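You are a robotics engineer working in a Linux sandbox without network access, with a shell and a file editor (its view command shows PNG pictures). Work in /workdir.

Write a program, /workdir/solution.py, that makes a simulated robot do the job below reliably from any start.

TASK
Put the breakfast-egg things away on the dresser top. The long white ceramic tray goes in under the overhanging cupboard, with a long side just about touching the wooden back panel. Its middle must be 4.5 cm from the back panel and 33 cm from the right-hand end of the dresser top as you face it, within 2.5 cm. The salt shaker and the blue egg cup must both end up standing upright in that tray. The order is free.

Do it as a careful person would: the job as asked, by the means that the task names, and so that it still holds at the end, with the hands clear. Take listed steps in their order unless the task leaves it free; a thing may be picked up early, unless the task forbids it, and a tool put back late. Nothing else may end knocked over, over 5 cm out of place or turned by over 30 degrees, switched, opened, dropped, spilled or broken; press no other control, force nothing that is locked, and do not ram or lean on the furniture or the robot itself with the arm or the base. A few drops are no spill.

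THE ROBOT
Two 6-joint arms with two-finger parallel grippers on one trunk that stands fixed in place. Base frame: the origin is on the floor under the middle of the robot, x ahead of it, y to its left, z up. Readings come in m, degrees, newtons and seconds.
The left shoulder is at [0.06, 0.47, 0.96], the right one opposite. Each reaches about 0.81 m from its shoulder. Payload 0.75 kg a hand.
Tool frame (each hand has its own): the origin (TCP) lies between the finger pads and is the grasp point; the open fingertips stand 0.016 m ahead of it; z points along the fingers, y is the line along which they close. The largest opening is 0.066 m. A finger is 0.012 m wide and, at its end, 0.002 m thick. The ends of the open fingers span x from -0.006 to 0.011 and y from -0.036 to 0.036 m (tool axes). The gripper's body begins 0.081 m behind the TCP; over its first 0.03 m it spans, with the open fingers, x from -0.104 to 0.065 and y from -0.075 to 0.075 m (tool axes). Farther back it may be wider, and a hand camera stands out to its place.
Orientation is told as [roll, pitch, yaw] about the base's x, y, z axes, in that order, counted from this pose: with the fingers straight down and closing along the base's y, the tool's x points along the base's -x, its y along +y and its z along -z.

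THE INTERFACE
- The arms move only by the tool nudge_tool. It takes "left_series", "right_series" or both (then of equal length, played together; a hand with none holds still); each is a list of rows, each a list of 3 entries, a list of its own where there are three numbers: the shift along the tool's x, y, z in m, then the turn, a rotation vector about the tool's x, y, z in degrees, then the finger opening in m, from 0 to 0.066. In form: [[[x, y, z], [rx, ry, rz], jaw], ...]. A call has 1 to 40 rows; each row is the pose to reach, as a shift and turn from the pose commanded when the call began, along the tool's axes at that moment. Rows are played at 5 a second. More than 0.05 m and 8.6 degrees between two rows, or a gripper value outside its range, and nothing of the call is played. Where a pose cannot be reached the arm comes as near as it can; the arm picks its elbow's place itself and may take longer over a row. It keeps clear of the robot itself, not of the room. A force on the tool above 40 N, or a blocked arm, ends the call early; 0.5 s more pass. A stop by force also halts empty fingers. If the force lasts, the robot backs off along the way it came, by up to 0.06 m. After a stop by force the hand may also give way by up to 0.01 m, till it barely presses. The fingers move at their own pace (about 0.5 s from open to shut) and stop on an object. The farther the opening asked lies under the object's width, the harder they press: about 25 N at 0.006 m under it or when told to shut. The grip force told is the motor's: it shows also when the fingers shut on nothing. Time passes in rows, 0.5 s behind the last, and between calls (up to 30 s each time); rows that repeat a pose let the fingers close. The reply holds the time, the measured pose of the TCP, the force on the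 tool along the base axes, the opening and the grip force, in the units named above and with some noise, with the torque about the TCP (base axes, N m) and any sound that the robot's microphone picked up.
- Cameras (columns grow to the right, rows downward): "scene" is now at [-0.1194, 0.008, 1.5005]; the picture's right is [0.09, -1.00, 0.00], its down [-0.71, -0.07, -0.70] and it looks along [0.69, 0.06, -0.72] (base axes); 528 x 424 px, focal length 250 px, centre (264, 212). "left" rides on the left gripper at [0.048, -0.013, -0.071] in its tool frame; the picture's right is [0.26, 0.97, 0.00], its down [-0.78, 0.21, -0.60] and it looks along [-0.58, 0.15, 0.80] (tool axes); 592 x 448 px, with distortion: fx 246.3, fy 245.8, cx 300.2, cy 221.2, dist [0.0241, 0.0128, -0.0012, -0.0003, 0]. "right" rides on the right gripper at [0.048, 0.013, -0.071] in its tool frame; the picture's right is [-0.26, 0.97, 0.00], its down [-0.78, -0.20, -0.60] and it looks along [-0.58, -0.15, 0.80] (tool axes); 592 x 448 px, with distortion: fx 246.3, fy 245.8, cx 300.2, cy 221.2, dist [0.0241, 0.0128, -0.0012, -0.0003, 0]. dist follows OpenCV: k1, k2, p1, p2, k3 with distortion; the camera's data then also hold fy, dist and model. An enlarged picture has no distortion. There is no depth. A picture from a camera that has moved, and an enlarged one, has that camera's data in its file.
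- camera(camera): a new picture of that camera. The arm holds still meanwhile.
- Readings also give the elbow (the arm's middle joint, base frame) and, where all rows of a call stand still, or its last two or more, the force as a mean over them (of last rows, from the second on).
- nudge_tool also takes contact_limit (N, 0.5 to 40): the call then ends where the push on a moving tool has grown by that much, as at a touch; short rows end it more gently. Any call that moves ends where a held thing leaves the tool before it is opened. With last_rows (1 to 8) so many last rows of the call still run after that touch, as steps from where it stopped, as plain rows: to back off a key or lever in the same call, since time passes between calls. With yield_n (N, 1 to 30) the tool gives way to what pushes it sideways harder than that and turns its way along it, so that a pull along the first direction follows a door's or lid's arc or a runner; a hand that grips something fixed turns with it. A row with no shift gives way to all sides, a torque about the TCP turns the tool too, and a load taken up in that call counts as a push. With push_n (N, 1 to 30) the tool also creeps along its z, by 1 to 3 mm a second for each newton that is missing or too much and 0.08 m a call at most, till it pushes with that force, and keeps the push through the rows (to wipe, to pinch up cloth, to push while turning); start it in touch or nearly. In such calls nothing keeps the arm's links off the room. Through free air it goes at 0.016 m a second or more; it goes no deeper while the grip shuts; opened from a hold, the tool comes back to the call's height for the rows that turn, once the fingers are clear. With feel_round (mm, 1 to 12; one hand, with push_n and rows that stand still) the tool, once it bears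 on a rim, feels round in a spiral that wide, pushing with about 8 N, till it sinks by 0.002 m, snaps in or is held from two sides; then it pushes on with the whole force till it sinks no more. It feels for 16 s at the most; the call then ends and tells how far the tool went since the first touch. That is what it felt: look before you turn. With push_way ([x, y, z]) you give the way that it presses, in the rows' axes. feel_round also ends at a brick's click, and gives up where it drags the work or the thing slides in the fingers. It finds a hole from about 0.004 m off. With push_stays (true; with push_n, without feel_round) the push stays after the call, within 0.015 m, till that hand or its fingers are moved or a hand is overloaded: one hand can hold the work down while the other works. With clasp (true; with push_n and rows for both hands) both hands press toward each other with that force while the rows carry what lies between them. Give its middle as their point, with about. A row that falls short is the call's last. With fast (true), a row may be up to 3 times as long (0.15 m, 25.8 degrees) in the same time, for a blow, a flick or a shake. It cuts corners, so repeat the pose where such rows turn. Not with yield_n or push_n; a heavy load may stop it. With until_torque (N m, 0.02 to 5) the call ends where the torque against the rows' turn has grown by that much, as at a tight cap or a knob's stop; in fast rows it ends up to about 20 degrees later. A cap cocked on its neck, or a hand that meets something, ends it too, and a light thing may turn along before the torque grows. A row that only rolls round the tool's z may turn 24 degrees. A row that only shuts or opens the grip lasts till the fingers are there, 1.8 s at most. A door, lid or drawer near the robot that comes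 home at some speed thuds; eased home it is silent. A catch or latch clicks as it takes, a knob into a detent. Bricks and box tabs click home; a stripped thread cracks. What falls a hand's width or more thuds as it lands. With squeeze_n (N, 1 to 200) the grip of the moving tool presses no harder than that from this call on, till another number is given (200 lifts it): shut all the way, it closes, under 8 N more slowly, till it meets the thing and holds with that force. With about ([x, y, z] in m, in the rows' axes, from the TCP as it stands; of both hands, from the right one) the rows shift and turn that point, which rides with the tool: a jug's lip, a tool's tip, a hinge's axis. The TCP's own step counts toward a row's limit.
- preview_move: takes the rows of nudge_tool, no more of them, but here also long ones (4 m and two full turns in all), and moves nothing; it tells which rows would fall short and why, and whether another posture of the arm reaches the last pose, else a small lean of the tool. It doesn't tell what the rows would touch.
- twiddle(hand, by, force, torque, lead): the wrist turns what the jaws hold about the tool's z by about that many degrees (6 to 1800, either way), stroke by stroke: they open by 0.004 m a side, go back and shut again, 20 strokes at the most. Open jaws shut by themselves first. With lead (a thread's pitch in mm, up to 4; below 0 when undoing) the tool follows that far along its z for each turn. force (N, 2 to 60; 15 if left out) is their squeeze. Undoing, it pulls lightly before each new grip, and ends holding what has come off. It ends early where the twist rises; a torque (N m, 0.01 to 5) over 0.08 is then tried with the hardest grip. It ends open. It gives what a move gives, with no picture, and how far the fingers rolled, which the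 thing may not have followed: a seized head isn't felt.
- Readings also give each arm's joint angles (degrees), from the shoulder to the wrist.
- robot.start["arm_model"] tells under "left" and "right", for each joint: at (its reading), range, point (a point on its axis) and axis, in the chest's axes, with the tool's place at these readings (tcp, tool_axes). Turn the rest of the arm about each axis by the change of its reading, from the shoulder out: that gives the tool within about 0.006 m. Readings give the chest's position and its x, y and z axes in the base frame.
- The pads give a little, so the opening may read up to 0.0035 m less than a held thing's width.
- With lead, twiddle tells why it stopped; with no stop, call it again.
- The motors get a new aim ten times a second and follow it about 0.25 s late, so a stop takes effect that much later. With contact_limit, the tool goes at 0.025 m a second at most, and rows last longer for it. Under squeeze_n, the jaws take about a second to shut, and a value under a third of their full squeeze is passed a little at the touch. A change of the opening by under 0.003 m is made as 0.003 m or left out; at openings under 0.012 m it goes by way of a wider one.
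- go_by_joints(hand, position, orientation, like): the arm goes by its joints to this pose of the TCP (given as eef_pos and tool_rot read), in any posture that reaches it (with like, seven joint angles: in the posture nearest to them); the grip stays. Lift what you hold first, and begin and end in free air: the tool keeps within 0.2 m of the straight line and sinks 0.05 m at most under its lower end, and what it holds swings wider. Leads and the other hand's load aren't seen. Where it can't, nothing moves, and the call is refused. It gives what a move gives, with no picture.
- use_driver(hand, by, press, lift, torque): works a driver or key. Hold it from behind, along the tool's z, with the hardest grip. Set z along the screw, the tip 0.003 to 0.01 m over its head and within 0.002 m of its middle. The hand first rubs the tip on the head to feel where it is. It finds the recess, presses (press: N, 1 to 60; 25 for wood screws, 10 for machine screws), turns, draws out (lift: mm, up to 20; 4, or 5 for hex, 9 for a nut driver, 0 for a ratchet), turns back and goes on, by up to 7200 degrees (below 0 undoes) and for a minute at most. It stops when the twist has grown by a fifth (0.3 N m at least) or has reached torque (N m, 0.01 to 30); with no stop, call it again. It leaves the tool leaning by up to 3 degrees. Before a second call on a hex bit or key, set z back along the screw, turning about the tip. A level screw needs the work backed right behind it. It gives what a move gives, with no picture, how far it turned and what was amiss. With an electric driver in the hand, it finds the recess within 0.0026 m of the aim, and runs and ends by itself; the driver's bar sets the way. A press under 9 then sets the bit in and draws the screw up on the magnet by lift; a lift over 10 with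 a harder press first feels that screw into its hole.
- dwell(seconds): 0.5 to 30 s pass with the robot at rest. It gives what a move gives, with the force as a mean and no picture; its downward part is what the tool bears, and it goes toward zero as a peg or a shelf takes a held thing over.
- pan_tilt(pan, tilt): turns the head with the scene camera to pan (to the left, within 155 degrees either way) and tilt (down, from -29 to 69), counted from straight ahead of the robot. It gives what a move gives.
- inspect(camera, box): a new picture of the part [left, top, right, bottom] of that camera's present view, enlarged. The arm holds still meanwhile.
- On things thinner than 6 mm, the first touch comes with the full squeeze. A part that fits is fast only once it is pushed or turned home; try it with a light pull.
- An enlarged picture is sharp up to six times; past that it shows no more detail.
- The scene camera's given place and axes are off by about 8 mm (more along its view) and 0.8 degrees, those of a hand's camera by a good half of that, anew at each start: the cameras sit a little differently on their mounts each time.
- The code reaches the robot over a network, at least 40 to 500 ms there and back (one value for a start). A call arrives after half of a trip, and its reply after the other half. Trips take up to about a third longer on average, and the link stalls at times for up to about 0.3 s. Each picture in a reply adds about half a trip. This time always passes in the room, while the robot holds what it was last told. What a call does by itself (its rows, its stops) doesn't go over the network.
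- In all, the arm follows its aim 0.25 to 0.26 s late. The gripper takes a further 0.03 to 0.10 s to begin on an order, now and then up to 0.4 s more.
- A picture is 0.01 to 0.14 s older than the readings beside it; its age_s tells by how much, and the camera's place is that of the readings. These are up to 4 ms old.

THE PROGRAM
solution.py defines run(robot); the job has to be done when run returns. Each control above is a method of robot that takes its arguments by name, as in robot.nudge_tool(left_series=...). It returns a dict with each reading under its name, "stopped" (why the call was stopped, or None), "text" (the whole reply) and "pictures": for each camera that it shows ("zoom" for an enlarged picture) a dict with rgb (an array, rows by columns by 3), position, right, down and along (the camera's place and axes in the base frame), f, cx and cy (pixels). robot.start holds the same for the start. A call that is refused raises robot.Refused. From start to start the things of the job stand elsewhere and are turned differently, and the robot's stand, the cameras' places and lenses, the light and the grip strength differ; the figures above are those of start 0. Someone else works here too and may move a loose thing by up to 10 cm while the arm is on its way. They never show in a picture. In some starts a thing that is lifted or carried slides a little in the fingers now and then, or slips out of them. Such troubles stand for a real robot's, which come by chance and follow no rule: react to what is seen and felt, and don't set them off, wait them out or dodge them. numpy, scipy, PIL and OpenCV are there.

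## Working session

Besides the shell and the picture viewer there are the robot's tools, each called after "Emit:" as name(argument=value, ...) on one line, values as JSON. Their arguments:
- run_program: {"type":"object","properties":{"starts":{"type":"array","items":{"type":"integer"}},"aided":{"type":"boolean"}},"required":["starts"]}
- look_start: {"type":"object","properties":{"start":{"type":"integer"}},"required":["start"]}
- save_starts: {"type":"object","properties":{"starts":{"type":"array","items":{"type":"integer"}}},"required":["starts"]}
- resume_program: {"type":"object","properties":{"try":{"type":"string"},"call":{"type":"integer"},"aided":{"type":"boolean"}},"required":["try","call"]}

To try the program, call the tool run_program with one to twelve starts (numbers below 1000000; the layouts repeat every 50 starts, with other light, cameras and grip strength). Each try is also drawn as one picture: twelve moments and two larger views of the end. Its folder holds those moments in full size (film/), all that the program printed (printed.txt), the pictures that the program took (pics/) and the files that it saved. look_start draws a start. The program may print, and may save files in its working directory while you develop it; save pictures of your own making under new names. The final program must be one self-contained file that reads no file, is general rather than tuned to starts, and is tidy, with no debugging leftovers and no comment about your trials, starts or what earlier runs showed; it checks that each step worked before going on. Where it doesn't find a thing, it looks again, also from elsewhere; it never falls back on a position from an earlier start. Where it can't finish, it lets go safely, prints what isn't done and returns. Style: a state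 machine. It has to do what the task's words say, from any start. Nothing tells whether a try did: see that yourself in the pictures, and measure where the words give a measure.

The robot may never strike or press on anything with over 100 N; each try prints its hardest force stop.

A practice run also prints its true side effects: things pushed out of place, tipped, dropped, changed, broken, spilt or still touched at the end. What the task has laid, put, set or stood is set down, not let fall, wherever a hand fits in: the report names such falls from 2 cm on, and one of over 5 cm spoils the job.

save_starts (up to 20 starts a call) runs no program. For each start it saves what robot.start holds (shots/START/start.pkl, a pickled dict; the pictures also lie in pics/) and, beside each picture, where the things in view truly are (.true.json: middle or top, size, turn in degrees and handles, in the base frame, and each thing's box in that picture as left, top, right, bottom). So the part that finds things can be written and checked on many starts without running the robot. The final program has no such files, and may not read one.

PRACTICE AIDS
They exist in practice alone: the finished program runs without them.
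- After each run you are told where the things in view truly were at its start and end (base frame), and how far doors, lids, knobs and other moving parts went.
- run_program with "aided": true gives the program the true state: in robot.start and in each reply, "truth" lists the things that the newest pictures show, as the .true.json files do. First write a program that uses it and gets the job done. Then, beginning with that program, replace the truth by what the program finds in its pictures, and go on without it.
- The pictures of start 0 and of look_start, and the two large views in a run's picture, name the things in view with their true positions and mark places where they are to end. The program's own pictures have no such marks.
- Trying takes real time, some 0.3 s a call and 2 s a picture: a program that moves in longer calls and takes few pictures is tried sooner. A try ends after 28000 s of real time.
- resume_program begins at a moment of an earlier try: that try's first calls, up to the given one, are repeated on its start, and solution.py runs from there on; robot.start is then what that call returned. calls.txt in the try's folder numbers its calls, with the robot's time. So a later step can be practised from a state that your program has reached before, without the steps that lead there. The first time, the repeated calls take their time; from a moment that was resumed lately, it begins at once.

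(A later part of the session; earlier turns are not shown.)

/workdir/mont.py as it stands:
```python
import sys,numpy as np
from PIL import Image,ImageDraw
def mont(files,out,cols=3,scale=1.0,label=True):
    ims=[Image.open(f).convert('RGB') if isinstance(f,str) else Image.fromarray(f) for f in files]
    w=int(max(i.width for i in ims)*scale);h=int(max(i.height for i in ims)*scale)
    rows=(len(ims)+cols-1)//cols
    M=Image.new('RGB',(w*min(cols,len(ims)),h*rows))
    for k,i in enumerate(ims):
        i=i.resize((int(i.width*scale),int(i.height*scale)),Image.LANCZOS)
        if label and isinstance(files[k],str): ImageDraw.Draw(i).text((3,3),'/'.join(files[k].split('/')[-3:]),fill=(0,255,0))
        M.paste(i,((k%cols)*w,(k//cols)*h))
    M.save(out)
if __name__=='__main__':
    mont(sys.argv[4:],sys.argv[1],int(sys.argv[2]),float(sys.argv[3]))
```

Emit:
run_program(starts=[0,1,2,4,5,6,7,8,9,10,11,12], aided=true)

```text
start 0: the program ran to its end; ended at 46 s after 36 calls; force stops 0; side effects: none; picture: runs/008_start0/film.png
truly, at the start (base frame, m): boiled potato dish middle [0.36, 0.152, 0.902], turned 0.0 degrees; dresser top top [0.536, 0.4, 0.89], turned -90.0 degrees; salt shaker middle [0.424, -0.052, 0.934], turned -78.0 degrees; egg cup middle [0.532, -0.067, 0.916], turned 41.0 degrees; wine glass middle [0.601, 0.242, 1.334], turned -104.0 degrees; tea caddy lid middle [0.647, 0.398, 0.995], turned to -0.0 degrees (shut 0.0, open 100.0); wine glass middle [0.598, 0.34, 1.334], turned -95.0 degrees; wine glass middle [0.601, 0.133, 1.334], turned -103.0 degrees; right dresser drawer middle [0.476, 0.1, 0.774], slid to 0.0 (shut 0.0, open 0.272); tea caddy middle [0.65, 0.398, 0.94], turned -90.0 degrees; wine glass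 middle [0.602, -0.068, 1.334], turned -81.0 degrees; wine glass middle [0.598, 0.032, 1.334], turned -77.0 degrees; pasta caddy lid middle [0.647, 0.548, 1.015], turned to -0.0 degrees (shut 0.0, open 100.0)
truly, at the end (base frame, m): boiled potato dish middle [0.36, 0.152, 0.902], turned 0.0 degrees; dresser top top [0.536, 0.4, 0.89], turned -90.0 degrees; salt shaker middle [0.424, -0.052, 0.934], turned -78.0 degrees; egg cup middle [0.532, -0.067, 0.916], turned 41.0 degrees; right dresser drawer middle [0.476, 0.1, 0.774], slid to 0.0 (shut 0.0, open 0.272); tea caddy lid middle [0.647, 0.398, 0.995], turned to -0.0 degrees (shut 0.0, open 100.0); tea caddy middle [0.65, 0.398, 0.94], turned -90.0 degrees
truly, parts that move: tea caddy lid turns from 0 (shut) to 100 (open) degrees: -0 at the start, -0 to -0 on the way, -0 at the end; right dresser drawer slides from 0 (shut) to 272 (open) mm: 0 at the start, 0 to 0 on the way, 0 at the end; pasta caddy lid turns from 0 (shut) to 100 (open) degrees: -0 at the start, -0 to -0 on the way, -0 at the end; left dresser drawer slides from 0 (shut) to 272 (open) mm: 0 at the start, 0 to 0 on the way, 0 at the end; sugar caddy lid turns from 0 (shut) to 100 (open) degrees: -0 at the start, -0 to -0 on the way, -0 at the end
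left grip 0.03 0.03 0.1
left grip 0.066 0.0659 0.0
right grip 0.03 0.03 0.2
right grip 0.066 0.0659 0.0
left grip 0.032 0.0321 0.0

start 1: the program ran to its end; ended at 59 s after 36 calls; force stops 0; side effects: none; picture: runs/008_start1/film.png
truly, at the start (base frame, m): boiled potato dish middle [0.378, 0.188, 0.902], turned 0.0 degrees; dresser top top [0.536, 0.5, 0.89], turned -90.0 degrees; salt shaker middle [0.367, 0.036, 0.934], turned 21.0 degrees; egg cup middle [0.547, -0.055, 0.916], turned 48.0 degrees; right dresser drawer middle [0.476, 0.2, 0.774], slid to 0.0 (shut 0.0, open 0.272); wine glass middle [0.598, 0.132, 1.334], turned -77.0 degrees; wine glass middle [0.601, 0.232, 1.334], turned -103.0 degrees; wine glass middle [0.602, 0.032, 1.334], turned -81.0 degrees; wine glass middle [0.601, 0.342, 1.334], turned -104.0 degrees
truly, at the end (base frame, m): boiled potato dish middle [0.427, 0.231, 0.902], turned -3.0 degrees; dresser top top [0.536, 0.5, 0.89], turned -90.0 degrees; salt shaker middle [0.367, 0.036, 0.934], turned 21.0 degrees; egg cup middle [0.547, -0.055, 0.916], turned 48.0 degrees; right dresser drawer middle [0.476, 0.2, 0.774], slid to 0.0 (shut 0.0, open 0.272); tea caddy lid middle [0.596, 0.53, 0.995], turned to -0.0 degrees (shut 0.0, open 100.0); tea caddy middle [0.599, 0.53, 0.94], turned -90.0 degrees; ironing board middle [0.38, -0.762, 0.439], turned -90.0 degrees
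truly, parts that move: right dresser drawer slides from 0 (shut) to 272 (open) mm: 0 at the start, 0 to 0 on the way, 0 at the end; tea caddy lid turns from 0 (shut) to 100 (open) degrees: -0 at the start, -0 to -0 on the way, -0 at the end; pasta caddy lid turns from 0 (shut) to 100 (open) degrees: -0 at the start, -0 to -0 on the way, -0 at the end; sugar caddy lid turns from 0 (shut) to 100 (open) degrees: -0 at the start, -0 to -0 on the way, -0 at the end; left dresser drawer slides from 0 (shut) to 272 (open) mm: 0 at the start, 0 to 0 on the way, 0 at the end
left grip 0.03 0.03 0.0
left grip 0.066 0.066 0.1
right grip 0.03 0.03 0.2
right grip 0.066 0.066 0.1
left grip 0.032 0.032 0.1

start 2: the program ran to its end; ended at 46 s after 36 calls; force stops 0; side effects: none; picture: runs/008_start2/film.png
truly, at the start (base frame, m): boiled potato dish middle [0.513, 0.057, 0.902], turned 0.0 degrees; dresser top top [0.536, 0.4, 0.89], turned -90.0 degrees; salt shaker middle [0.357, -0.082, 0.934], turned -154.0 degrees; egg cup middle [0.572, -0.112, 0.916], turned 82.0 degrees; right dresser drawer middle [0.476, 0.1, 0.774], slid to 0.0 (shut 0.0, open 0.272); wine glass middle [0.601, 0.132, 1.334], turned -103.0 degrees; wine glass middle [0.601, 0.242, 1.334], turned -104.0 degrees; wine glass middle [0.598, 0.032, 1.334], turned -77.0 degrees; tea caddy lid middle [0.647, 0.349, 0.995], turned to -0.0 degrees (shut 0.0, open 100.0); wine glass middle [0.598, 0.34, 1.334], turned -95.0 degrees; tea caddy middle [0.65, 0.349, 0.94], turned -90.0 degrees; wine glass middle [0.602, -0.068, 1.334], turned -81.0 degrees
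truly, at the end (base frame, m): boiled potato dish middle [0.513, 0.057, 0.902], turned 0.0 degrees; dresser top top [0.536, 0.4, 0.89], turned -90.0 degrees; salt shaker middle [0.357, -0.082, 0.934], turned -154.0 degrees; egg cup middle [0.572, -0.112, 0.916], turned 82.0 degrees; right dresser drawer middle [0.476, 0.1, 0.774], slid to 0.0 (shut 0.0, open 0.272); tea caddy lid middle [0.647, 0.349, 0.995], turned to -0.0 degrees (shut 0.0, open 100.0); tea caddy middle [0.65, 0.349, 0.94], turned -90.0 degrees; wine glass middle [0.601, 0.132, 1.334], turned -103.0 degrees; pasta caddy middle [0.65, 0.499, 0.95], turned -90.0 degrees; pasta caddy lid middle [0.647, 0.499, 1.015], turned to -0.0 degrees (shut 0.0, open 100.0); wine glass middle [0.601, 0.242, 1.334], turned -104.0 degrees; wine glass middle [0.598, 0.032, 1.334], turned -77.0 degrees; wine glass middle [0.598, 0.34, 1.334], turned -95.0 degrees
truly, parts that move: right dresser drawer slides from 0 (shut) to 272 (open) mm: 0 at the start, 0 to 0 on the way, 0 at the end; tea caddy lid turns from 0 (shut) to 100 (open) degrees: -0 at the start, -0 to -0 on the way, -0 at the end; pasta caddy lid turns from 0 (shut) to 100 (open) degrees: -0 at the start, -0 to -0 on the way, -0 at the end; left dresser drawer slides from 0 (shut) to 272 (open) mm: 0 at the start, 0 to 0 on the way, 0 at the end; sugar caddy lid turns from 0 (shut) to 100 (open) degrees: -0 at the start, -0 to -0 on the way, -0 at the end
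left grip 0.03 0.0299 0.1
left grip 0.066 0.066 0.0
right grip 0.03 0.0299 0.1
right grip 0.066 0.066 0.1
left grip 0.032 0.032 0.0

start 4: the program ran to its end; ended at 56 s after 36 calls; force stops 0; side effects: none; picture: runs/008_start4/film.png
truly, at the start (base frame, m): boiled potato dish middle [0.362, 0.025, 0.902], turned 0.0 degrees; dresser top top [0.536, 0.4, 0.89], turned -90.0 degrees; salt shaker middle [0.51, -0.035, 0.934], turned 90.0 degrees; egg cup middle [0.47, -0.116, 0.916], turned -11.0 degrees; right dresser drawer middle [0.476, 0.1, 0.774], slid to 0.0 (shut 0.0, open 0.272); wine glass middle [0.601, 0.133, 1.334], turned -103.0 degrees; wine glass middle [0.601, 0.242, 1.334], turned -104.0 degrees; wine glass middle [0.598, 0.032, 1.334], turned -77.0 degrees; tea caddy lid middle [0.609, 0.43, 0.995], turned to -0.0 degrees (shut 0.0, open 100.0); wine glass middle [0.602, -0.068, 1.334], turned -81.0 degrees; wine glass middle [0.598, 0.34, 1.334], turned -95.0 degrees; tea caddy middle [0.612, 0.43, 0.94], turned -90.0 degrees
truly, at the end (base frame, m): boiled potato dish middle [0.362, 0.025, 0.902], turned 0.0 degrees; dresser top top [0.536, 0.4, 0.89], turned -90.0 degrees; salt shaker middle [0.51, -0.035, 0.934], turned 90.0 degrees; egg cup middle [0.47, -0.116, 0.916], turned -11.0 degrees; right dresser drawer middle [0.476, 0.1, 0.774], slid to 0.0 (shut 0.0, open 0.272); tea caddy lid middle [0.609, 0.43, 0.995], turned to -0.0 degrees (shut 0.0, open 100.0)
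truly, parts that move: right dresser drawer slides from 0 (shut) to 272 (open) mm: 0 at the start, 0 to 0 on the way, 0 at the end; tea caddy lid turns from 0 (shut) to 100 (open) degrees: -0 at the start, -0 to -0 on the way, -0 at the end; pasta caddy lid turns from 0 (shut) to 100 (open) degrees: -0 at the start, -0 to -0 on the way, -0 at the end; sugar caddy lid turns from 0 (shut) to 100 (open) degrees: -0 at the start, -0 to -0 on the way, -0 at the end; left dresser drawer slides from 0 (shut) to 272 (open) mm: 0 at the start, 0 to 0 on the way, 0 at the end
left grip 0.03 0.0299 0.0
left grip 0.066 0.066 0.1
right grip 0.03 0.0299 0.1
right grip 0.066 0.066 0.0
left grip 0.032 0.032 0.1

start 5: the program ran to its end; ended at 63 s after 36 calls; force stops 0; side effects: none; picture: runs/008_start5/film.png
truly, at the start (base frame, m): boiled potato dish middle [0.637, 0.063, 0.902], turned 0.0 degrees; dresser top top [0.536, 0.4, 0.89], turned -90.0 degrees; salt shaker middle [0.396, -0.113, 0.934], turned 171.0 degrees; egg cup middle [0.52, 0.01, 0.916], turned -158.0 degrees; wine glass middle [0.601, 0.132, 1.334], turned -103.0 degrees; wine glass middle [0.601, 0.242, 1.334], turned -104.0 degrees; wine glass middle [0.598, 0.032, 1.334], turned -77.0 degrees; wine glass middle [0.598, 0.34, 1.334], turned -95.0 degrees; right dresser drawer middle [0.476, 0.1, 0.774], slid to 0.0 (shut 0.0, open 0.272); wine glass middle [0.602, -0.068, 1.334], turned -81.0 degrees
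truly, at the end (base frame, m): boiled potato dish middle [0.637, 0.063, 0.902], turned 0.0 degrees; dresser top top [0.536, 0.4, 0.89], turned -90.0 degrees; salt shaker middle [0.396, -0.113, 0.934], turned 171.0 degrees; egg cup middle [0.52, 0.01, 0.916], turned -158.0 degrees; right dresser drawer middle [0.476, 0.1, 0.774], slid to 0.0 (shut 0.0, open 0.272); tea caddy lid middle [0.694, 0.43, 0.995], turned to -0.0 degrees (shut 0.0, open 100.0); tea caddy middle [0.697, 0.43, 0.94], turned -90.0 degrees; wine glass middle [0.601, 0.132, 1.334], turned -103.0 degrees; wine glass middle [0.601, 0.242, 1.334], turned -104.0 degrees; wine glass middle [0.598, 0.032, 1.334], turned -77.0 degrees; wine glass middle [0.598, 0.34, 1.334], turned -95.0 degrees; pasta caddy middle [0.697, 0.58, 0.95], turned -90.0 degrees; pasta caddy lid middle [0.694, 0.58, 1.015], turned to -0.0 degrees (shut 0.0, open 100.0); wine glass middle [0.602, -0.068, 1.334], turned -81.0 degrees
truly, parts that move: right dresser drawer slides from 0 (shut) to 272 (open) mm: 0 at the start, 0 to 0 on the way, 0 at the end; left dresser drawer slides from 0 (shut) to 272 (open) mm: 0 at the start, 0 to 0 on the way, 0 at the end; pasta caddy lid turns from 0 (shut) to 100 (open) degrees: -0 at the start, -0 to -0 on the way, -0 at the end; tea caddy lid turns from 0 (shut) to 100 (open) degrees: -0 at the start, -0 to -0 on the way, -0 at the end
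left grip 0.03 0.03 0.2
left grip 0.066 0.066 0.0
right grip 0.03 0.03 0.1
right grip 0.066 0.066 0.1
left grip 0.032 0.032 0.1

start 6: the program ran to its end; ended at 59 s after 36 calls; force stops 0; side effects: none; picture: runs/008_start6/film.png
truly, at the start (base frame, m): boiled potato dish middle [0.453, 0.193, 0.902], turned 0.0 degrees; dresser top top [0.536, 0.4, 0.89], turned -90.0 degrees; salt shaker middle [0.403, 0.039, 0.934], turned -46.0 degrees; egg cup middle [0.453, -0.075, 0.916], turned 53.0 degrees; right dresser drawer middle [0.476, 0.1, 0.774], slid to 0.0 (shut 0.0, open 0.272); tea caddy lid middle [0.58, 0.43, 0.995], turned to -0.0 degrees (shut 0.0, open 100.0); wine glass middle [0.601, 0.242, 1.334], turned -104.0 degrees; wine glass middle [0.601, 0.133, 1.334], turned -103.0 degrees; wine glass middle [0.602, -0.068, 1.334], turned -81.0 degrees; wine glass middle [0.598, 0.032, 1.334], turned -77.0 degrees; tea caddy middle [0.583, 0.43, 0.94], turned -90.0 degrees; wine glass middle [0.598, 0.34, 1.334], turned -95.0 degrees
truly, at the end (base frame, m): boiled potato dish middle [0.453, 0.193, 0.902], turned 0.0 degrees; dresser top top [0.536, 0.4, 0.89], turned -90.0 degrees; salt shaker middle [0.403, 0.039, 0.934], turned -46.0 degrees; egg cup middle [0.453, -0.075, 0.916], turned 53.0 degrees; tea caddy lid middle [0.58, 0.43, 0.995], turned to -0.0 degrees (shut 0.0, open 100.0); tea caddy middle [0.583, 0.43, 0.94], turned -90.0 degrees; right dresser drawer middle [0.476, 0.1, 0.774], slid to 0.0 (shut 0.0, open 0.272); pasta caddy middle [0.583, 0.58, 0.95], turned -90.0 degrees; pasta caddy lid middle [0.58, 0.58, 1.015], turned to -0.0 degrees (shut 0.0, open 100.0); wine glass middle [0.598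, 0.34, 1.334], turned -95.0 degrees; wine glass middle [0.601, 0.242, 1.334], turned -104.0 degrees
truly, parts that move: right dresser drawer slides from 0 (shut) to 272 (open) mm: 0 at the start, 0 to 0 on the way, 0 at the end; tea caddy lid turns from 0 (shut) to 100 (open) degrees: -0 at the start, -0 to -0 on the way, -0 at the end; pasta caddy lid turns from 0 (shut) to 100 (open) degrees: -0 at the start, -0 to -0 on the way, -0 at the end; sugar caddy lid turns from 0 (shut) to 100 (open) degrees: -0 at the start, -0 to -0 on the way, -0 at the end; left dresser drawer slides from 0 (shut) to 272 (open) mm: 0 at the start, 0 to 0 on the way, 0 at the end
left grip 0.03 0.03 0.0
left grip 0.066 0.066 0.2
right grip 0.03 0.03 0.1
right grip 0.066 0.066 0.1
left grip 0.032 0.032 0.0

start 7: the program ran to its end; ended at 51 s after 36 calls; force stops 0; side effects: none; picture: runs/008_start7/film.png
truly, at the start (base frame, m): boiled potato dish middle [0.399, 0.194, 0.902], turned 0.0 degrees; dresser top top [0.536, 0.4, 0.89], turned -90.0 degrees; salt shaker middle [0.392, -0.083, 0.934], turned -73.0 degrees; egg cup middle [0.523, -0.089, 0.916], turned -100.0 degrees; wine glass middle [0.601, 0.132, 1.334], turned -103.0 degrees; wine glass middle [0.601, 0.242, 1.334], turned -104.0 degrees; right dresser drawer middle [0.476, 0.1, 0.774], slid to 0.0 (shut 0.0, open 0.272); wine glass middle [0.598, 0.032, 1.334], turned -77.0 degrees; wine glass middle [0.598, 0.34, 1.334], turned -95.0 degrees; wine glass middle [0.602, -0.068, 1.334], turned -81.0 degrees; tea caddy lid middle [0.647, 0.407, 0.995], turned to -0.0 degrees (shut 0.0, open 100.0)
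truly, at the end (base frame, m): boiled potato dish middle [0.399, 0.194, 0.902], turned 0.0 degrees; dresser top top [0.536, 0.4, 0.89], turned -90.0 degrees; salt shaker middle [0.392, -0.083, 0.934], turned -73.0 degrees; egg cup middle [0.523, -0.089, 0.916], turned -100.0 degrees; right dresser drawer middle [0.476, 0.1, 0.774], slid to 0.0 (shut 0.0, open 0.272); tea caddy lid middle [0.647, 0.407, 0.995], turned to -0.0 degrees (shut 0.0, open 100.0); tea caddy middle [0.65, 0.407, 0.94], turned -90.0 degrees; pasta caddy middle [0.65, 0.557, 0.95], turned -90.0 degrees; pasta caddy lid middle [0.647, 0.557, 1.015], turned to -0.0 degrees (shut 0.0, open 100.0)
truly, parts that move: right dresser drawer slides from 0 (shut) to 272 (open) mm: 0 at the start, 0 to 0 on the way, 0 at the end; tea caddy lid turns from 0 (shut) to 100 (open) degrees: -0 at the start, -0 to -0 on the way, -0 at the end; left dresser drawer slides from 0 (shut) to 272 (open) mm: 0 at the start, 0 to 0 on the way, 0 at the end; sugar caddy lid turns from 0 (shut) to 100 (open) degrees: -0 at the start, -0 to -0 on the way, -0 at the end; pasta caddy lid turns from 0 (shut) to 100 (open) degrees: -0 at the start, -0 to -0 on the way, -0 at the end
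left grip 0.03 0.0301 0.0
left grip 0.066 0.066 0.1
right grip 0.03 0.0301 0.1
right grip 0.066 0.066 0.1
left grip 0.032 0.0319 0.1

start 8: the program ran to its end; ended at 45 s after 36 calls; force stops 0; side effects: none; picture: runs/008_start8/film.png
truly, at the start (base frame, m): boiled potato dish middle [0.586, 0.192, 0.902], turned 0.0 degrees; dresser top top [0.536, 0.45, 0.89], turned -90.0 degrees; salt shaker middle [0.397, -0.108, 0.934], turned 120.0 degrees; egg cup middle [0.55, -0.033, 0.916], turned 24.0 degrees; right dresser drawer middle [0.476, 0.15, 0.774], slid to 0.0 (shut 0.0, open 0.272); wine glass middle [0.601, 0.183, 1.334], turned -103.0 degrees; wine glass middle [0.601, 0.292, 1.334], turned -104.0 degrees; wine glass middle [0.598, 0.082, 1.334], turned -77.0 degrees; wine glass middle [0.598, 0.39, 1.334], turned -95.0 degrees; wine glass middle [0.602, -0.018, 1.334], turned -81.0 degrees; tea caddy lid middle [0.647, 0.519, 0.995], turned to -0.0 degrees (shut 0.0, open 100.0); tea caddy middle [0.65, 0.519, 0.94], turned -90.0 degrees
truly, at the end (base frame, m): boiled potato dish middle [0.65, 0.223, 0.902], turned 0.0 degrees; salt shaker middle [0.397, -0.108, 0.934], turned 120.0 degrees; egg cup middle [0.55, -0.033, 0.916], turned 24.0 degrees; right dresser drawer middle [0.476, 0.15, 0.774], slid to 0.0 (shut 0.0, open 0.272); tea caddy lid middle [0.647, 0.519, 0.995], turned to -0.0 degrees (shut 0.0, open 100.0); tea caddy middle [0.65, 0.519, 0.94], turned -90.0 degrees; wine glass middle [0.601, 0.292, 1.334], turned -104.0 degrees; wine glass middle [0.601, 0.183, 1.334], turned -103.0 degrees; wine glass middle [0.598, 0.39, 1.334], turned -95.0 degrees; wine glass middle [0.598, 0.082, 1.334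], turned -77.0 degrees; pasta caddy lid middle [0.647, 0.669, 1.015], turned to -0.0 degrees (shut 0.0, open 100.0); pasta caddy middle [0.65, 0.669, 0.95], turned -90.0 degrees
truly, parts that move: right dresser drawer slides from 0 (shut) to 272 (open) mm: 0 at the start, 0 to 0 on the way, 0 at the end; tea caddy lid turns from 0 (shut) to 100 (open) degrees: -0 at the start, -0 to -0 on the way, -0 at the end; pasta caddy lid turns from 0 (shut) to 100 (open) degrees: -0 at the start, -0 to -0 on the way, -0 at the end; left dresser drawer slides from 0 (shut) to 272 (open) mm: 0 at the start, 0 to 0 on the way, 0 at the end
left grip 0.03 0.0299 0.1
left grip 0.066 0.0661 0.0
right grip 0.03 0.0299 0.0
right grip 0.066 0.0661 0.1
left grip 0.032 0.0319 0.1

start 9: the program ran to its end; ended at 52 s after 36 calls; force stops 0; side effects: none; picture: runs/008_start9/film.png
truly, at the start (base frame, m): boiled potato dish middle [0.489, 0.057, 0.902], turned 0.0 degrees; dresser top top [0.536, 0.4, 0.89], turned -90.0 degrees; salt shaker middle [0.365, -0.003, 0.934], turned 62.0 degrees; egg cup middle [0.472, -0.088, 0.916], turned -15.0 degrees; right dresser drawer middle [0.476, 0.1, 0.774], slid to 0.0 (shut 0.0, open 0.272); wine glass middle [0.601, 0.132, 1.334], turned -103.0 degrees; wine glass middle [0.601, 0.242, 1.334], turned -104.0 degrees; tea caddy lid middle [0.647, 0.366, 0.995], turned to -0.0 degrees (shut 0.0, open 100.0); wine glass middle [0.598, 0.032, 1.334], turned -77.0 degrees; wine glass middle [0.598, 0.34, 1.334], turned -95.0 degrees; wine glass middle [0.602, -0.068, 1.334], turned -81.0 degrees; tea caddy middle [0.65, 0.366, 0.94], turned -90.0 degrees
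truly, at the end (base frame, m): boiled potato dish middle [0.489, 0.057, 0.902], turned 0.0 degrees; dresser top top [0.536, 0.4, 0.89], turned -90.0 degrees; salt shaker middle [0.365, -0.003, 0.934], turned 62.0 degrees; egg cup middle [0.472, -0.088, 0.916], turned -15.0 degrees; right dresser drawer middle [0.476, 0.1, 0.774], slid to 0.0 (shut 0.0, open 0.272); tea caddy lid middle [0.647, 0.366, 0.995], turned to -0.0 degrees (shut 0.0, open 100.0); tea caddy middle [0.65, 0.366, 0.94], turned -90.0 degrees; wine glass middle [0.601, 0.132, 1.334], turned -103.0 degrees; wine glass middle [0.601, 0.242, 1.334], turned -104.0 degrees; pasta caddy lid middle [0.647, 0.516, 1.015], turned to -0.0 degrees (shut 0.0, open 100.0); pasta caddy middle [0.65, 0.516, 0.95], turned -90.0 degrees; wine glass middle [0.598, 0.032, 1.334], turned -77.0 degrees; wine glass middle [0.598, 0.34, 1.334], turned -95.0 degrees
truly, parts that move: right dresser drawer slides from 0 (shut) to 272 (open) mm: 0 at the start, 0 to 0 on the way, 0 at the end; tea caddy lid turns from 0 (shut) to 100 (open) degrees: -0 at the start, -0 to -0 on the way, -0 at the end; pasta caddy lid turns from 0 (shut) to 100 (open) degrees: -0 at the start, -0 to -0 on the way, -0 at the end; left dresser drawer slides from 0 (shut) to 272 (open) mm: 0 at the start, 0 to 0 on the way, 0 at the end; sugar caddy lid turns from 0 (shut) to 100 (open) degrees: -0 at the start, -0 to -0 on the way, -0 at the end
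left grip 0.03 0.03 0.0
left grip 0.066 0.066 0.0
right grip 0.03 0.03 0.1
right grip 0.066 0.066 0.0
left grip 0.032 0.032 0.1

start 10: the program ran to its end; ended at 45 s after 36 calls; force stops 0; side effects: none; picture: runs/008_start10/film.png
truly, at the start (base frame, m): boiled potato dish middle [0.444, 0.181, 0.902], turned 0.0 degrees; dresser top top [0.536, 0.4, 0.89], turned -90.0 degrees; salt shaker middle [0.399, -0.155, 0.934], turned 25.0 degrees; egg cup middle [0.539, -0.143, 0.916], turned -27.0 degrees; right dresser drawer middle [0.476, 0.1, 0.774], slid to 0.0 (shut 0.0, open 0.272); wine glass middle [0.601, 0.133, 1.334], turned -103.0 degrees; wine glass middle [0.601, 0.242, 1.334], turned -104.0 degrees; tea caddy lid middle [0.647, 0.371, 0.995], turned to -0.0 degrees (shut 0.0, open 100.0); wine glass middle [0.598, 0.032, 1.334], turned -77.0 degrees; wine glass middle [0.602, -0.068, 1.334], turned -81.0 degrees; wine glass middle [0.598, 0.34, 1.334], turned -95.0 degrees; tea caddy middle [0.65, 0.371, 0.94], turned -90.0 degrees
truly, at the end (base frame, m): boiled potato dish middle [0.444, 0.181, 0.902], turned 0.0 degrees; dresser top top [0.536, 0.4, 0.89], turned -90.0 degrees; salt shaker middle [0.399, -0.155, 0.934], turned 25.0 degrees; egg cup middle [0.539, -0.143, 0.916], turned -27.0 degrees; tea caddy lid middle [0.647, 0.371, 0.995], turned to -0.0 degrees (shut 0.0, open 100.0); tea caddy middle [0.65, 0.371, 0.94], turned -90.0 degrees; right dresser drawer middle [0.476, 0.1, 0.774], slid to 0.0 (shut 0.0, open 0.272); pasta caddy lid middle [0.647, 0.521, 1.015], turned to -0.0 degrees (shut 0.0, open 100.0); pasta caddy middle [0.65, 0.521, 0.95], turned -90.0 degrees; wine glass middle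 [0.601, 0.242, 1.334], turned -104.0 degrees; wine glass middle [0.598, 0.34, 1.334], turned -95.0 degrees
truly, parts that move: right dresser drawer slides from 0 (shut) to 272 (open) mm: 0 at the start, 0 to 0 on the way, 0 at the end; tea caddy lid turns from 0 (shut) to 100 (open) degrees: -0 at the start, -0 to -0 on the way, -0 at the end; pasta caddy lid turns from 0 (shut) to 100 (open) degrees: -0 at the start, -0 to -0 on the way, -0 at the end; left dresser drawer slides from 0 (shut) to 272 (open) mm: 0 at the start, 0 to 0 on the way, 0 at the end; sugar caddy lid turns from 0 (shut) to 100 (open) degrees: -0 at the start, -0 to -0 on the way, -0 at the end
left grip 0.03 0.03 0.0
left grip 0.066 0.066 0.1
right grip 0.03 0.03 0.1
right grip 0.066 0.066 0.0
left grip 0.032 0.032 0.1

start 11: the program ran to its end; ended at 60 s after 36 calls; force stops 0; side effects: none; picture: runs/008_start11/film.png
truly, at the start (base frame, m): boiled potato dish middle [0.395, 0.189, 0.902], turned 0.0 degrees; dresser top top [0.536, 0.4, 0.89], turned -90.0 degrees; salt shaker middle [0.437, -0.012, 0.934], turned -60.0 degrees; egg cup middle [0.425, -0.131, 0.916], turned 61.0 degrees; wine glass middle [0.601, 0.133, 1.334], turned -103.0 degrees; wine glass middle [0.601, 0.242, 1.334], turned -104.0 degrees; wine glass middle [0.598, 0.032, 1.334], turned -77.0 degrees; right dresser drawer middle [0.476, 0.1, 0.774], slid to 0.0 (shut 0.0, open 0.272); wine glass middle [0.598, 0.34, 1.334], turned -95.0 degrees; tea caddy lid middle [0.592, 0.43, 0.995], turned to -0.0 degrees (shut 0.0, open 100.0); wine glass middle [0.602, -0.068, 1.334], turned -81.0 degrees; tea caddy middle [0.595, 0.43, 0.94], turned -90.0 degrees
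truly, at the end (base frame, m): boiled potato dish middle [0.395, 0.189, 0.902], turned 0.0 degrees; salt shaker middle [0.437, -0.012, 0.934], turned -60.0 degrees; egg cup middle [0.521, -0.114, 0.916], turned 75.0 degrees; tea caddy lid middle [0.592, 0.43, 0.995], turned to -0.0 degrees (shut 0.0, open 100.0); tea caddy middle [0.595, 0.43, 0.94], turned -90.0 degrees; right dresser drawer middle [0.476, 0.1, 0.774], slid to 0.0 (shut 0.0, open 0.272); pasta caddy middle [0.595, 0.58, 0.95], turned -90.0 degrees; pasta caddy lid middle [0.592, 0.58, 1.015], turned to -0.0 degrees (shut 0.0, open 100.0)
truly, parts that move: right dresser drawer slides from 0 (shut) to 272 (open) mm: 0 at the start, 0 to 0 on the way, 0 at the end; tea caddy lid turns from 0 (shut) to 100 (open) degrees: -0 at the start, -0 to -0 on the way, -0 at the end; pasta caddy lid turns from 0 (shut) to 100 (open) degrees: -0 at the start, -0 to -0 on the way, -0 at the end; sugar caddy lid turns from 0 (shut) to 100 (open) degrees: -0 at the start, -0 to -0 on the way, -0 at the end; left dresser drawer slides from 0 (shut) to 272 (open) mm: 0 at the start, 0 to 0 on the way, 0 at the end
left grip 0.03 0.0299 0.0
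left grip 0.066 0.066 0.0
right grip 0.03 0.0299 0.1
right grip 0.066 0.066 0.1
left grip 0.032 0.0319 0.0

start 12: the program ran to its end; ended at 63 s after 36 calls; force stops 0; side effects: none; picture: runs/008_start12/film.png
truly, at the start (base frame, m): boiled potato dish middle [0.408, 0.039, 0.902], turned 0.0 degrees; dresser top top [0.536, 0.4, 0.89], turned -90.0 degrees; salt shaker middle [0.351, -0.158, 0.934], turned 130.0 degrees; egg cup middle [0.551, -0.07, 0.916], turned -121.0 degrees; right dresser drawer middle [0.476, 0.1, 0.774], slid to 0.0 (shut 0.0, open 0.272); wine glass middle [0.602, -0.068, 1.334], turned -81.0 degrees; wine glass middle [0.598, 0.032, 1.334], turned -77.0 degrees; wine glass middle [0.601, 0.133, 1.334], turned -103.0 degrees; wine glass middle [0.601, 0.242, 1.334], turned -104.0 degrees
truly, at the end (base frame, m): boiled potato dish middle [0.408, 0.039, 0.902], turned 0.0 degrees; dresser top top [0.536, 0.4, 0.89], turned -90.0 degrees; salt shaker middle [0.351, -0.158, 0.934], turned 130.0 degrees; egg cup middle [0.551, -0.07, 0.916], turned -121.0 degrees; right dresser drawer middle [0.476, 0.1, 0.774], slid to 0.0 (shut 0.0, open 0.272); tea caddy lid middle [0.579, 0.43, 0.995], turned to -0.0 degrees (shut 0.0, open 100.0); tea caddy middle [0.582, 0.43, 0.94], turned -90.0 degrees
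truly, parts that move: right dresser drawer slides from 0 (shut) to 272 (open) mm: 0 at the start, 0 to 0 on the way, 0 at the end; pasta caddy lid turns from 0 (shut) to 100 (open) degrees: -0 at the start, -0 to -0 on the way, -0 at the end; tea caddy lid turns from 0 (shut) to 100 (open) degrees: -0 at the start, -0 to -0 on the way, -0 at the end; sugar caddy lid turns from 0 (shut) to 100 (open) degrees: -0 at the start, -0 to -0 on the way, -0 at the end; left dresser drawer slides from 0 (shut) to 272 (open) mm: 0 at the start, 0 to 0 on the way, 0 at the end
left grip 0.03 0.0301 0.0
left grip 0.066 0.0661 0.0
right grip 0.03 0.0301 0.1
right grip 0.066 0.0661 0.1
left grip 0.032 0.032 0.1
```

```bash
cd /workdir && cat > dev/data.py <<'E'
import pickle,glob,numpy as np
def logs(pat):
    out={}
    for d in sorted(glob.glob('/workdir/runs/'+pat),key=lambda s:(s.split('/')[-1][:3],int(s.split('start')[-1]))):
        try: out[d.split('/')[-1]]=pickle.load(open(d+'/log.pkl','rb'))
        except FileNotFoundError: pass
    return out
E
python3 - <<'E'
import sys; sys.path.insert(0,'dev')
from data import *
from mont import mont
D=logs('008*')
ims=[]
for t in ('zsalt','zcup'):
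    for k,L in D.items():
        e=[e for e in L if e['tag']==t][0]; ims.append(e['pic']['rgb'][20:404,120:408])
mont(ims,'m.png',6,1.0)
mont([[e for e in L if e['tag']=='survey'][0]['pic']['rgb'] for L in D.values()],'m2.png',4,0.9)
E
```

```text
(no output)
```

View /workdir/m.png

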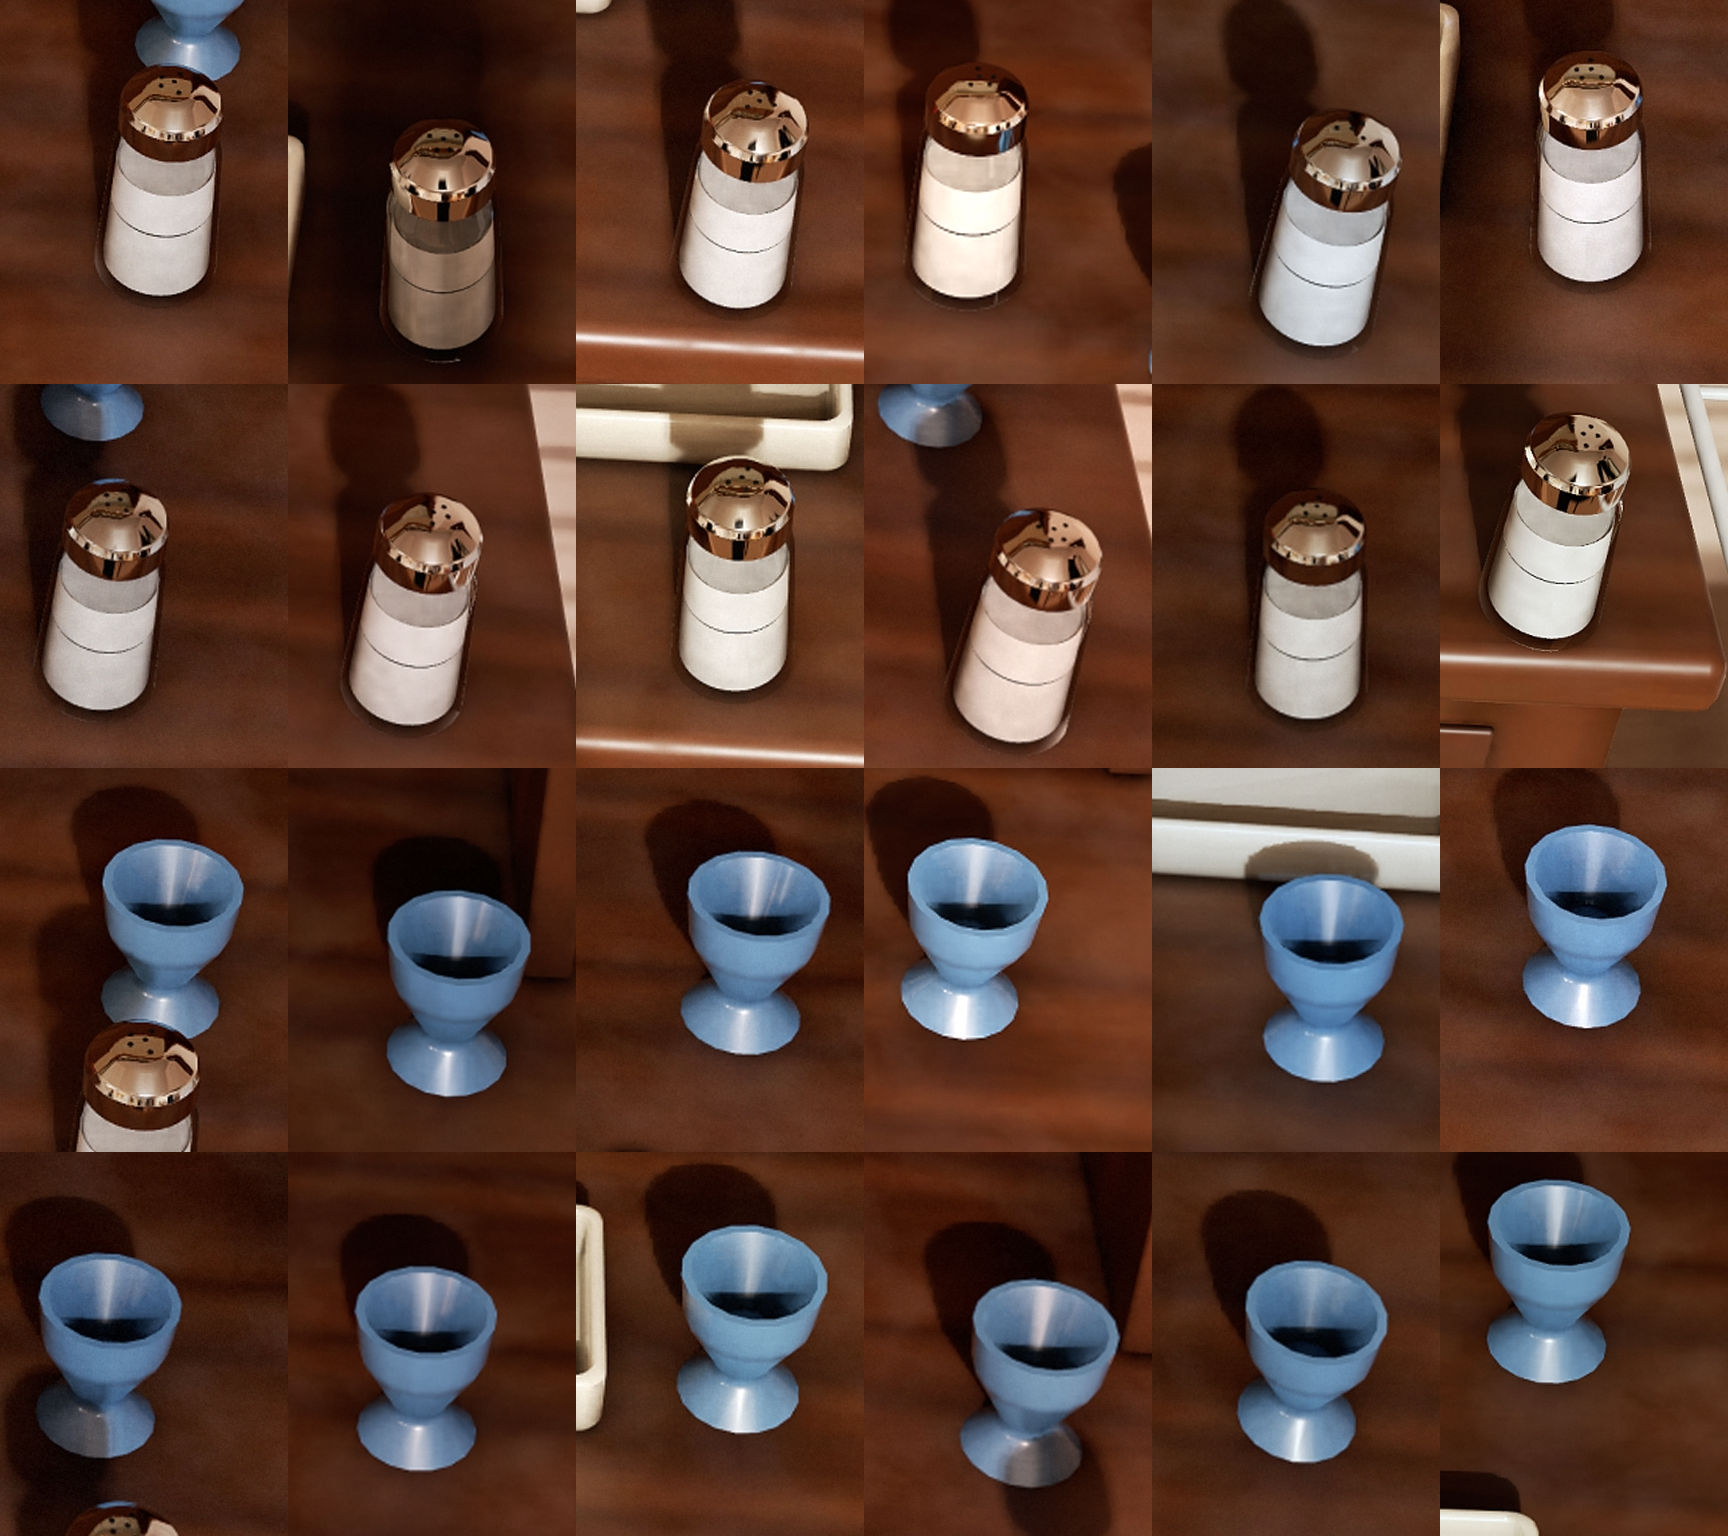

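View /workdir/m2.png

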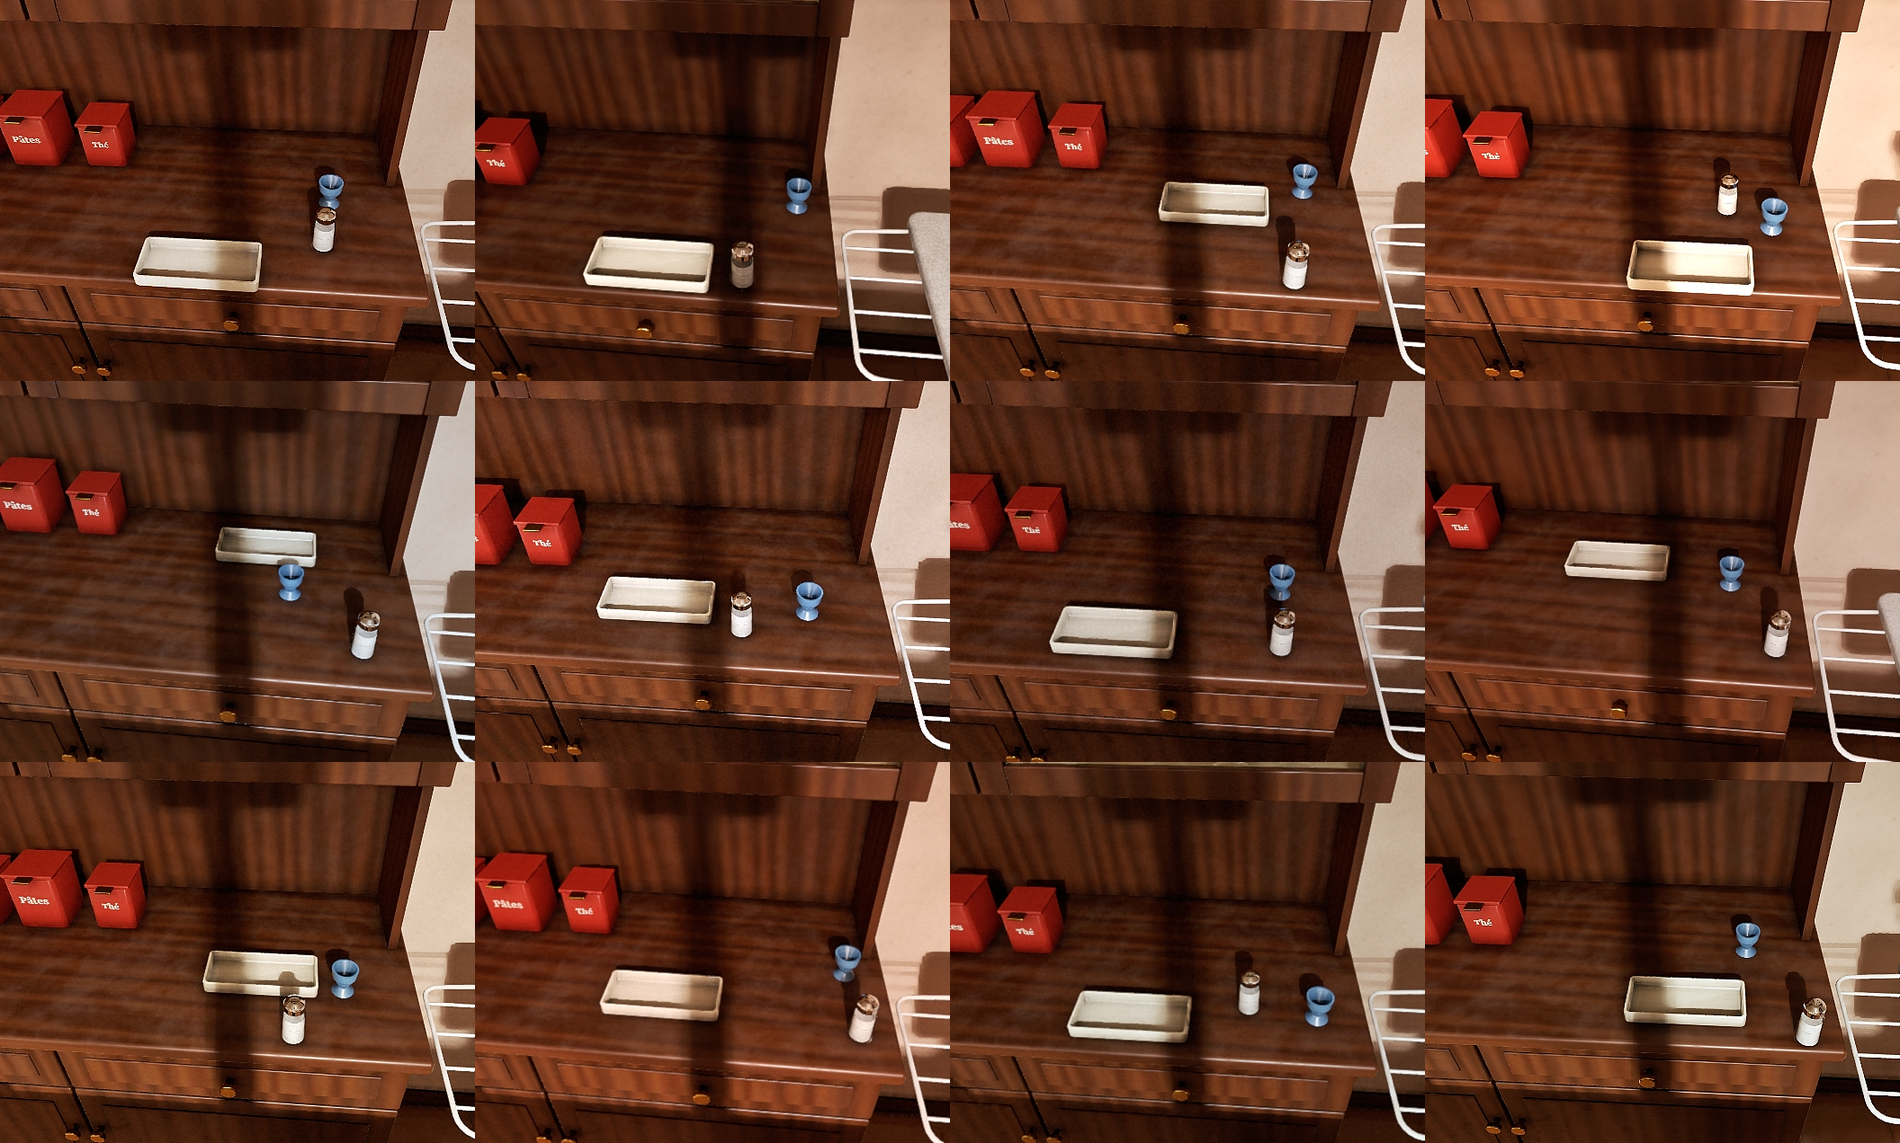

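```bash
cd /workdir && python3 - <<'E'
import sys; sys.path.insert(0,'dev')
from data import *
from mont import mont
D=logs('008*')
ims=[]
for k in list(D)[:10:2]:
    L=D[k]
    f=[e for e in L if e['tag']=='finger']
    s=[e for e in L if e['tag']=='salt']; t=[e for e in L if e['tag']=='tray']
    ims+=[f[0]['pic']['rgb'],f[2]['pic']['rgb'],s[0]['pic']['rgb'],t[0]['pic']['rgb'],t[1]['pic']['rgb']]
mont(ims,'m.png',5,0.62)
E
```

```text
(no output)
```

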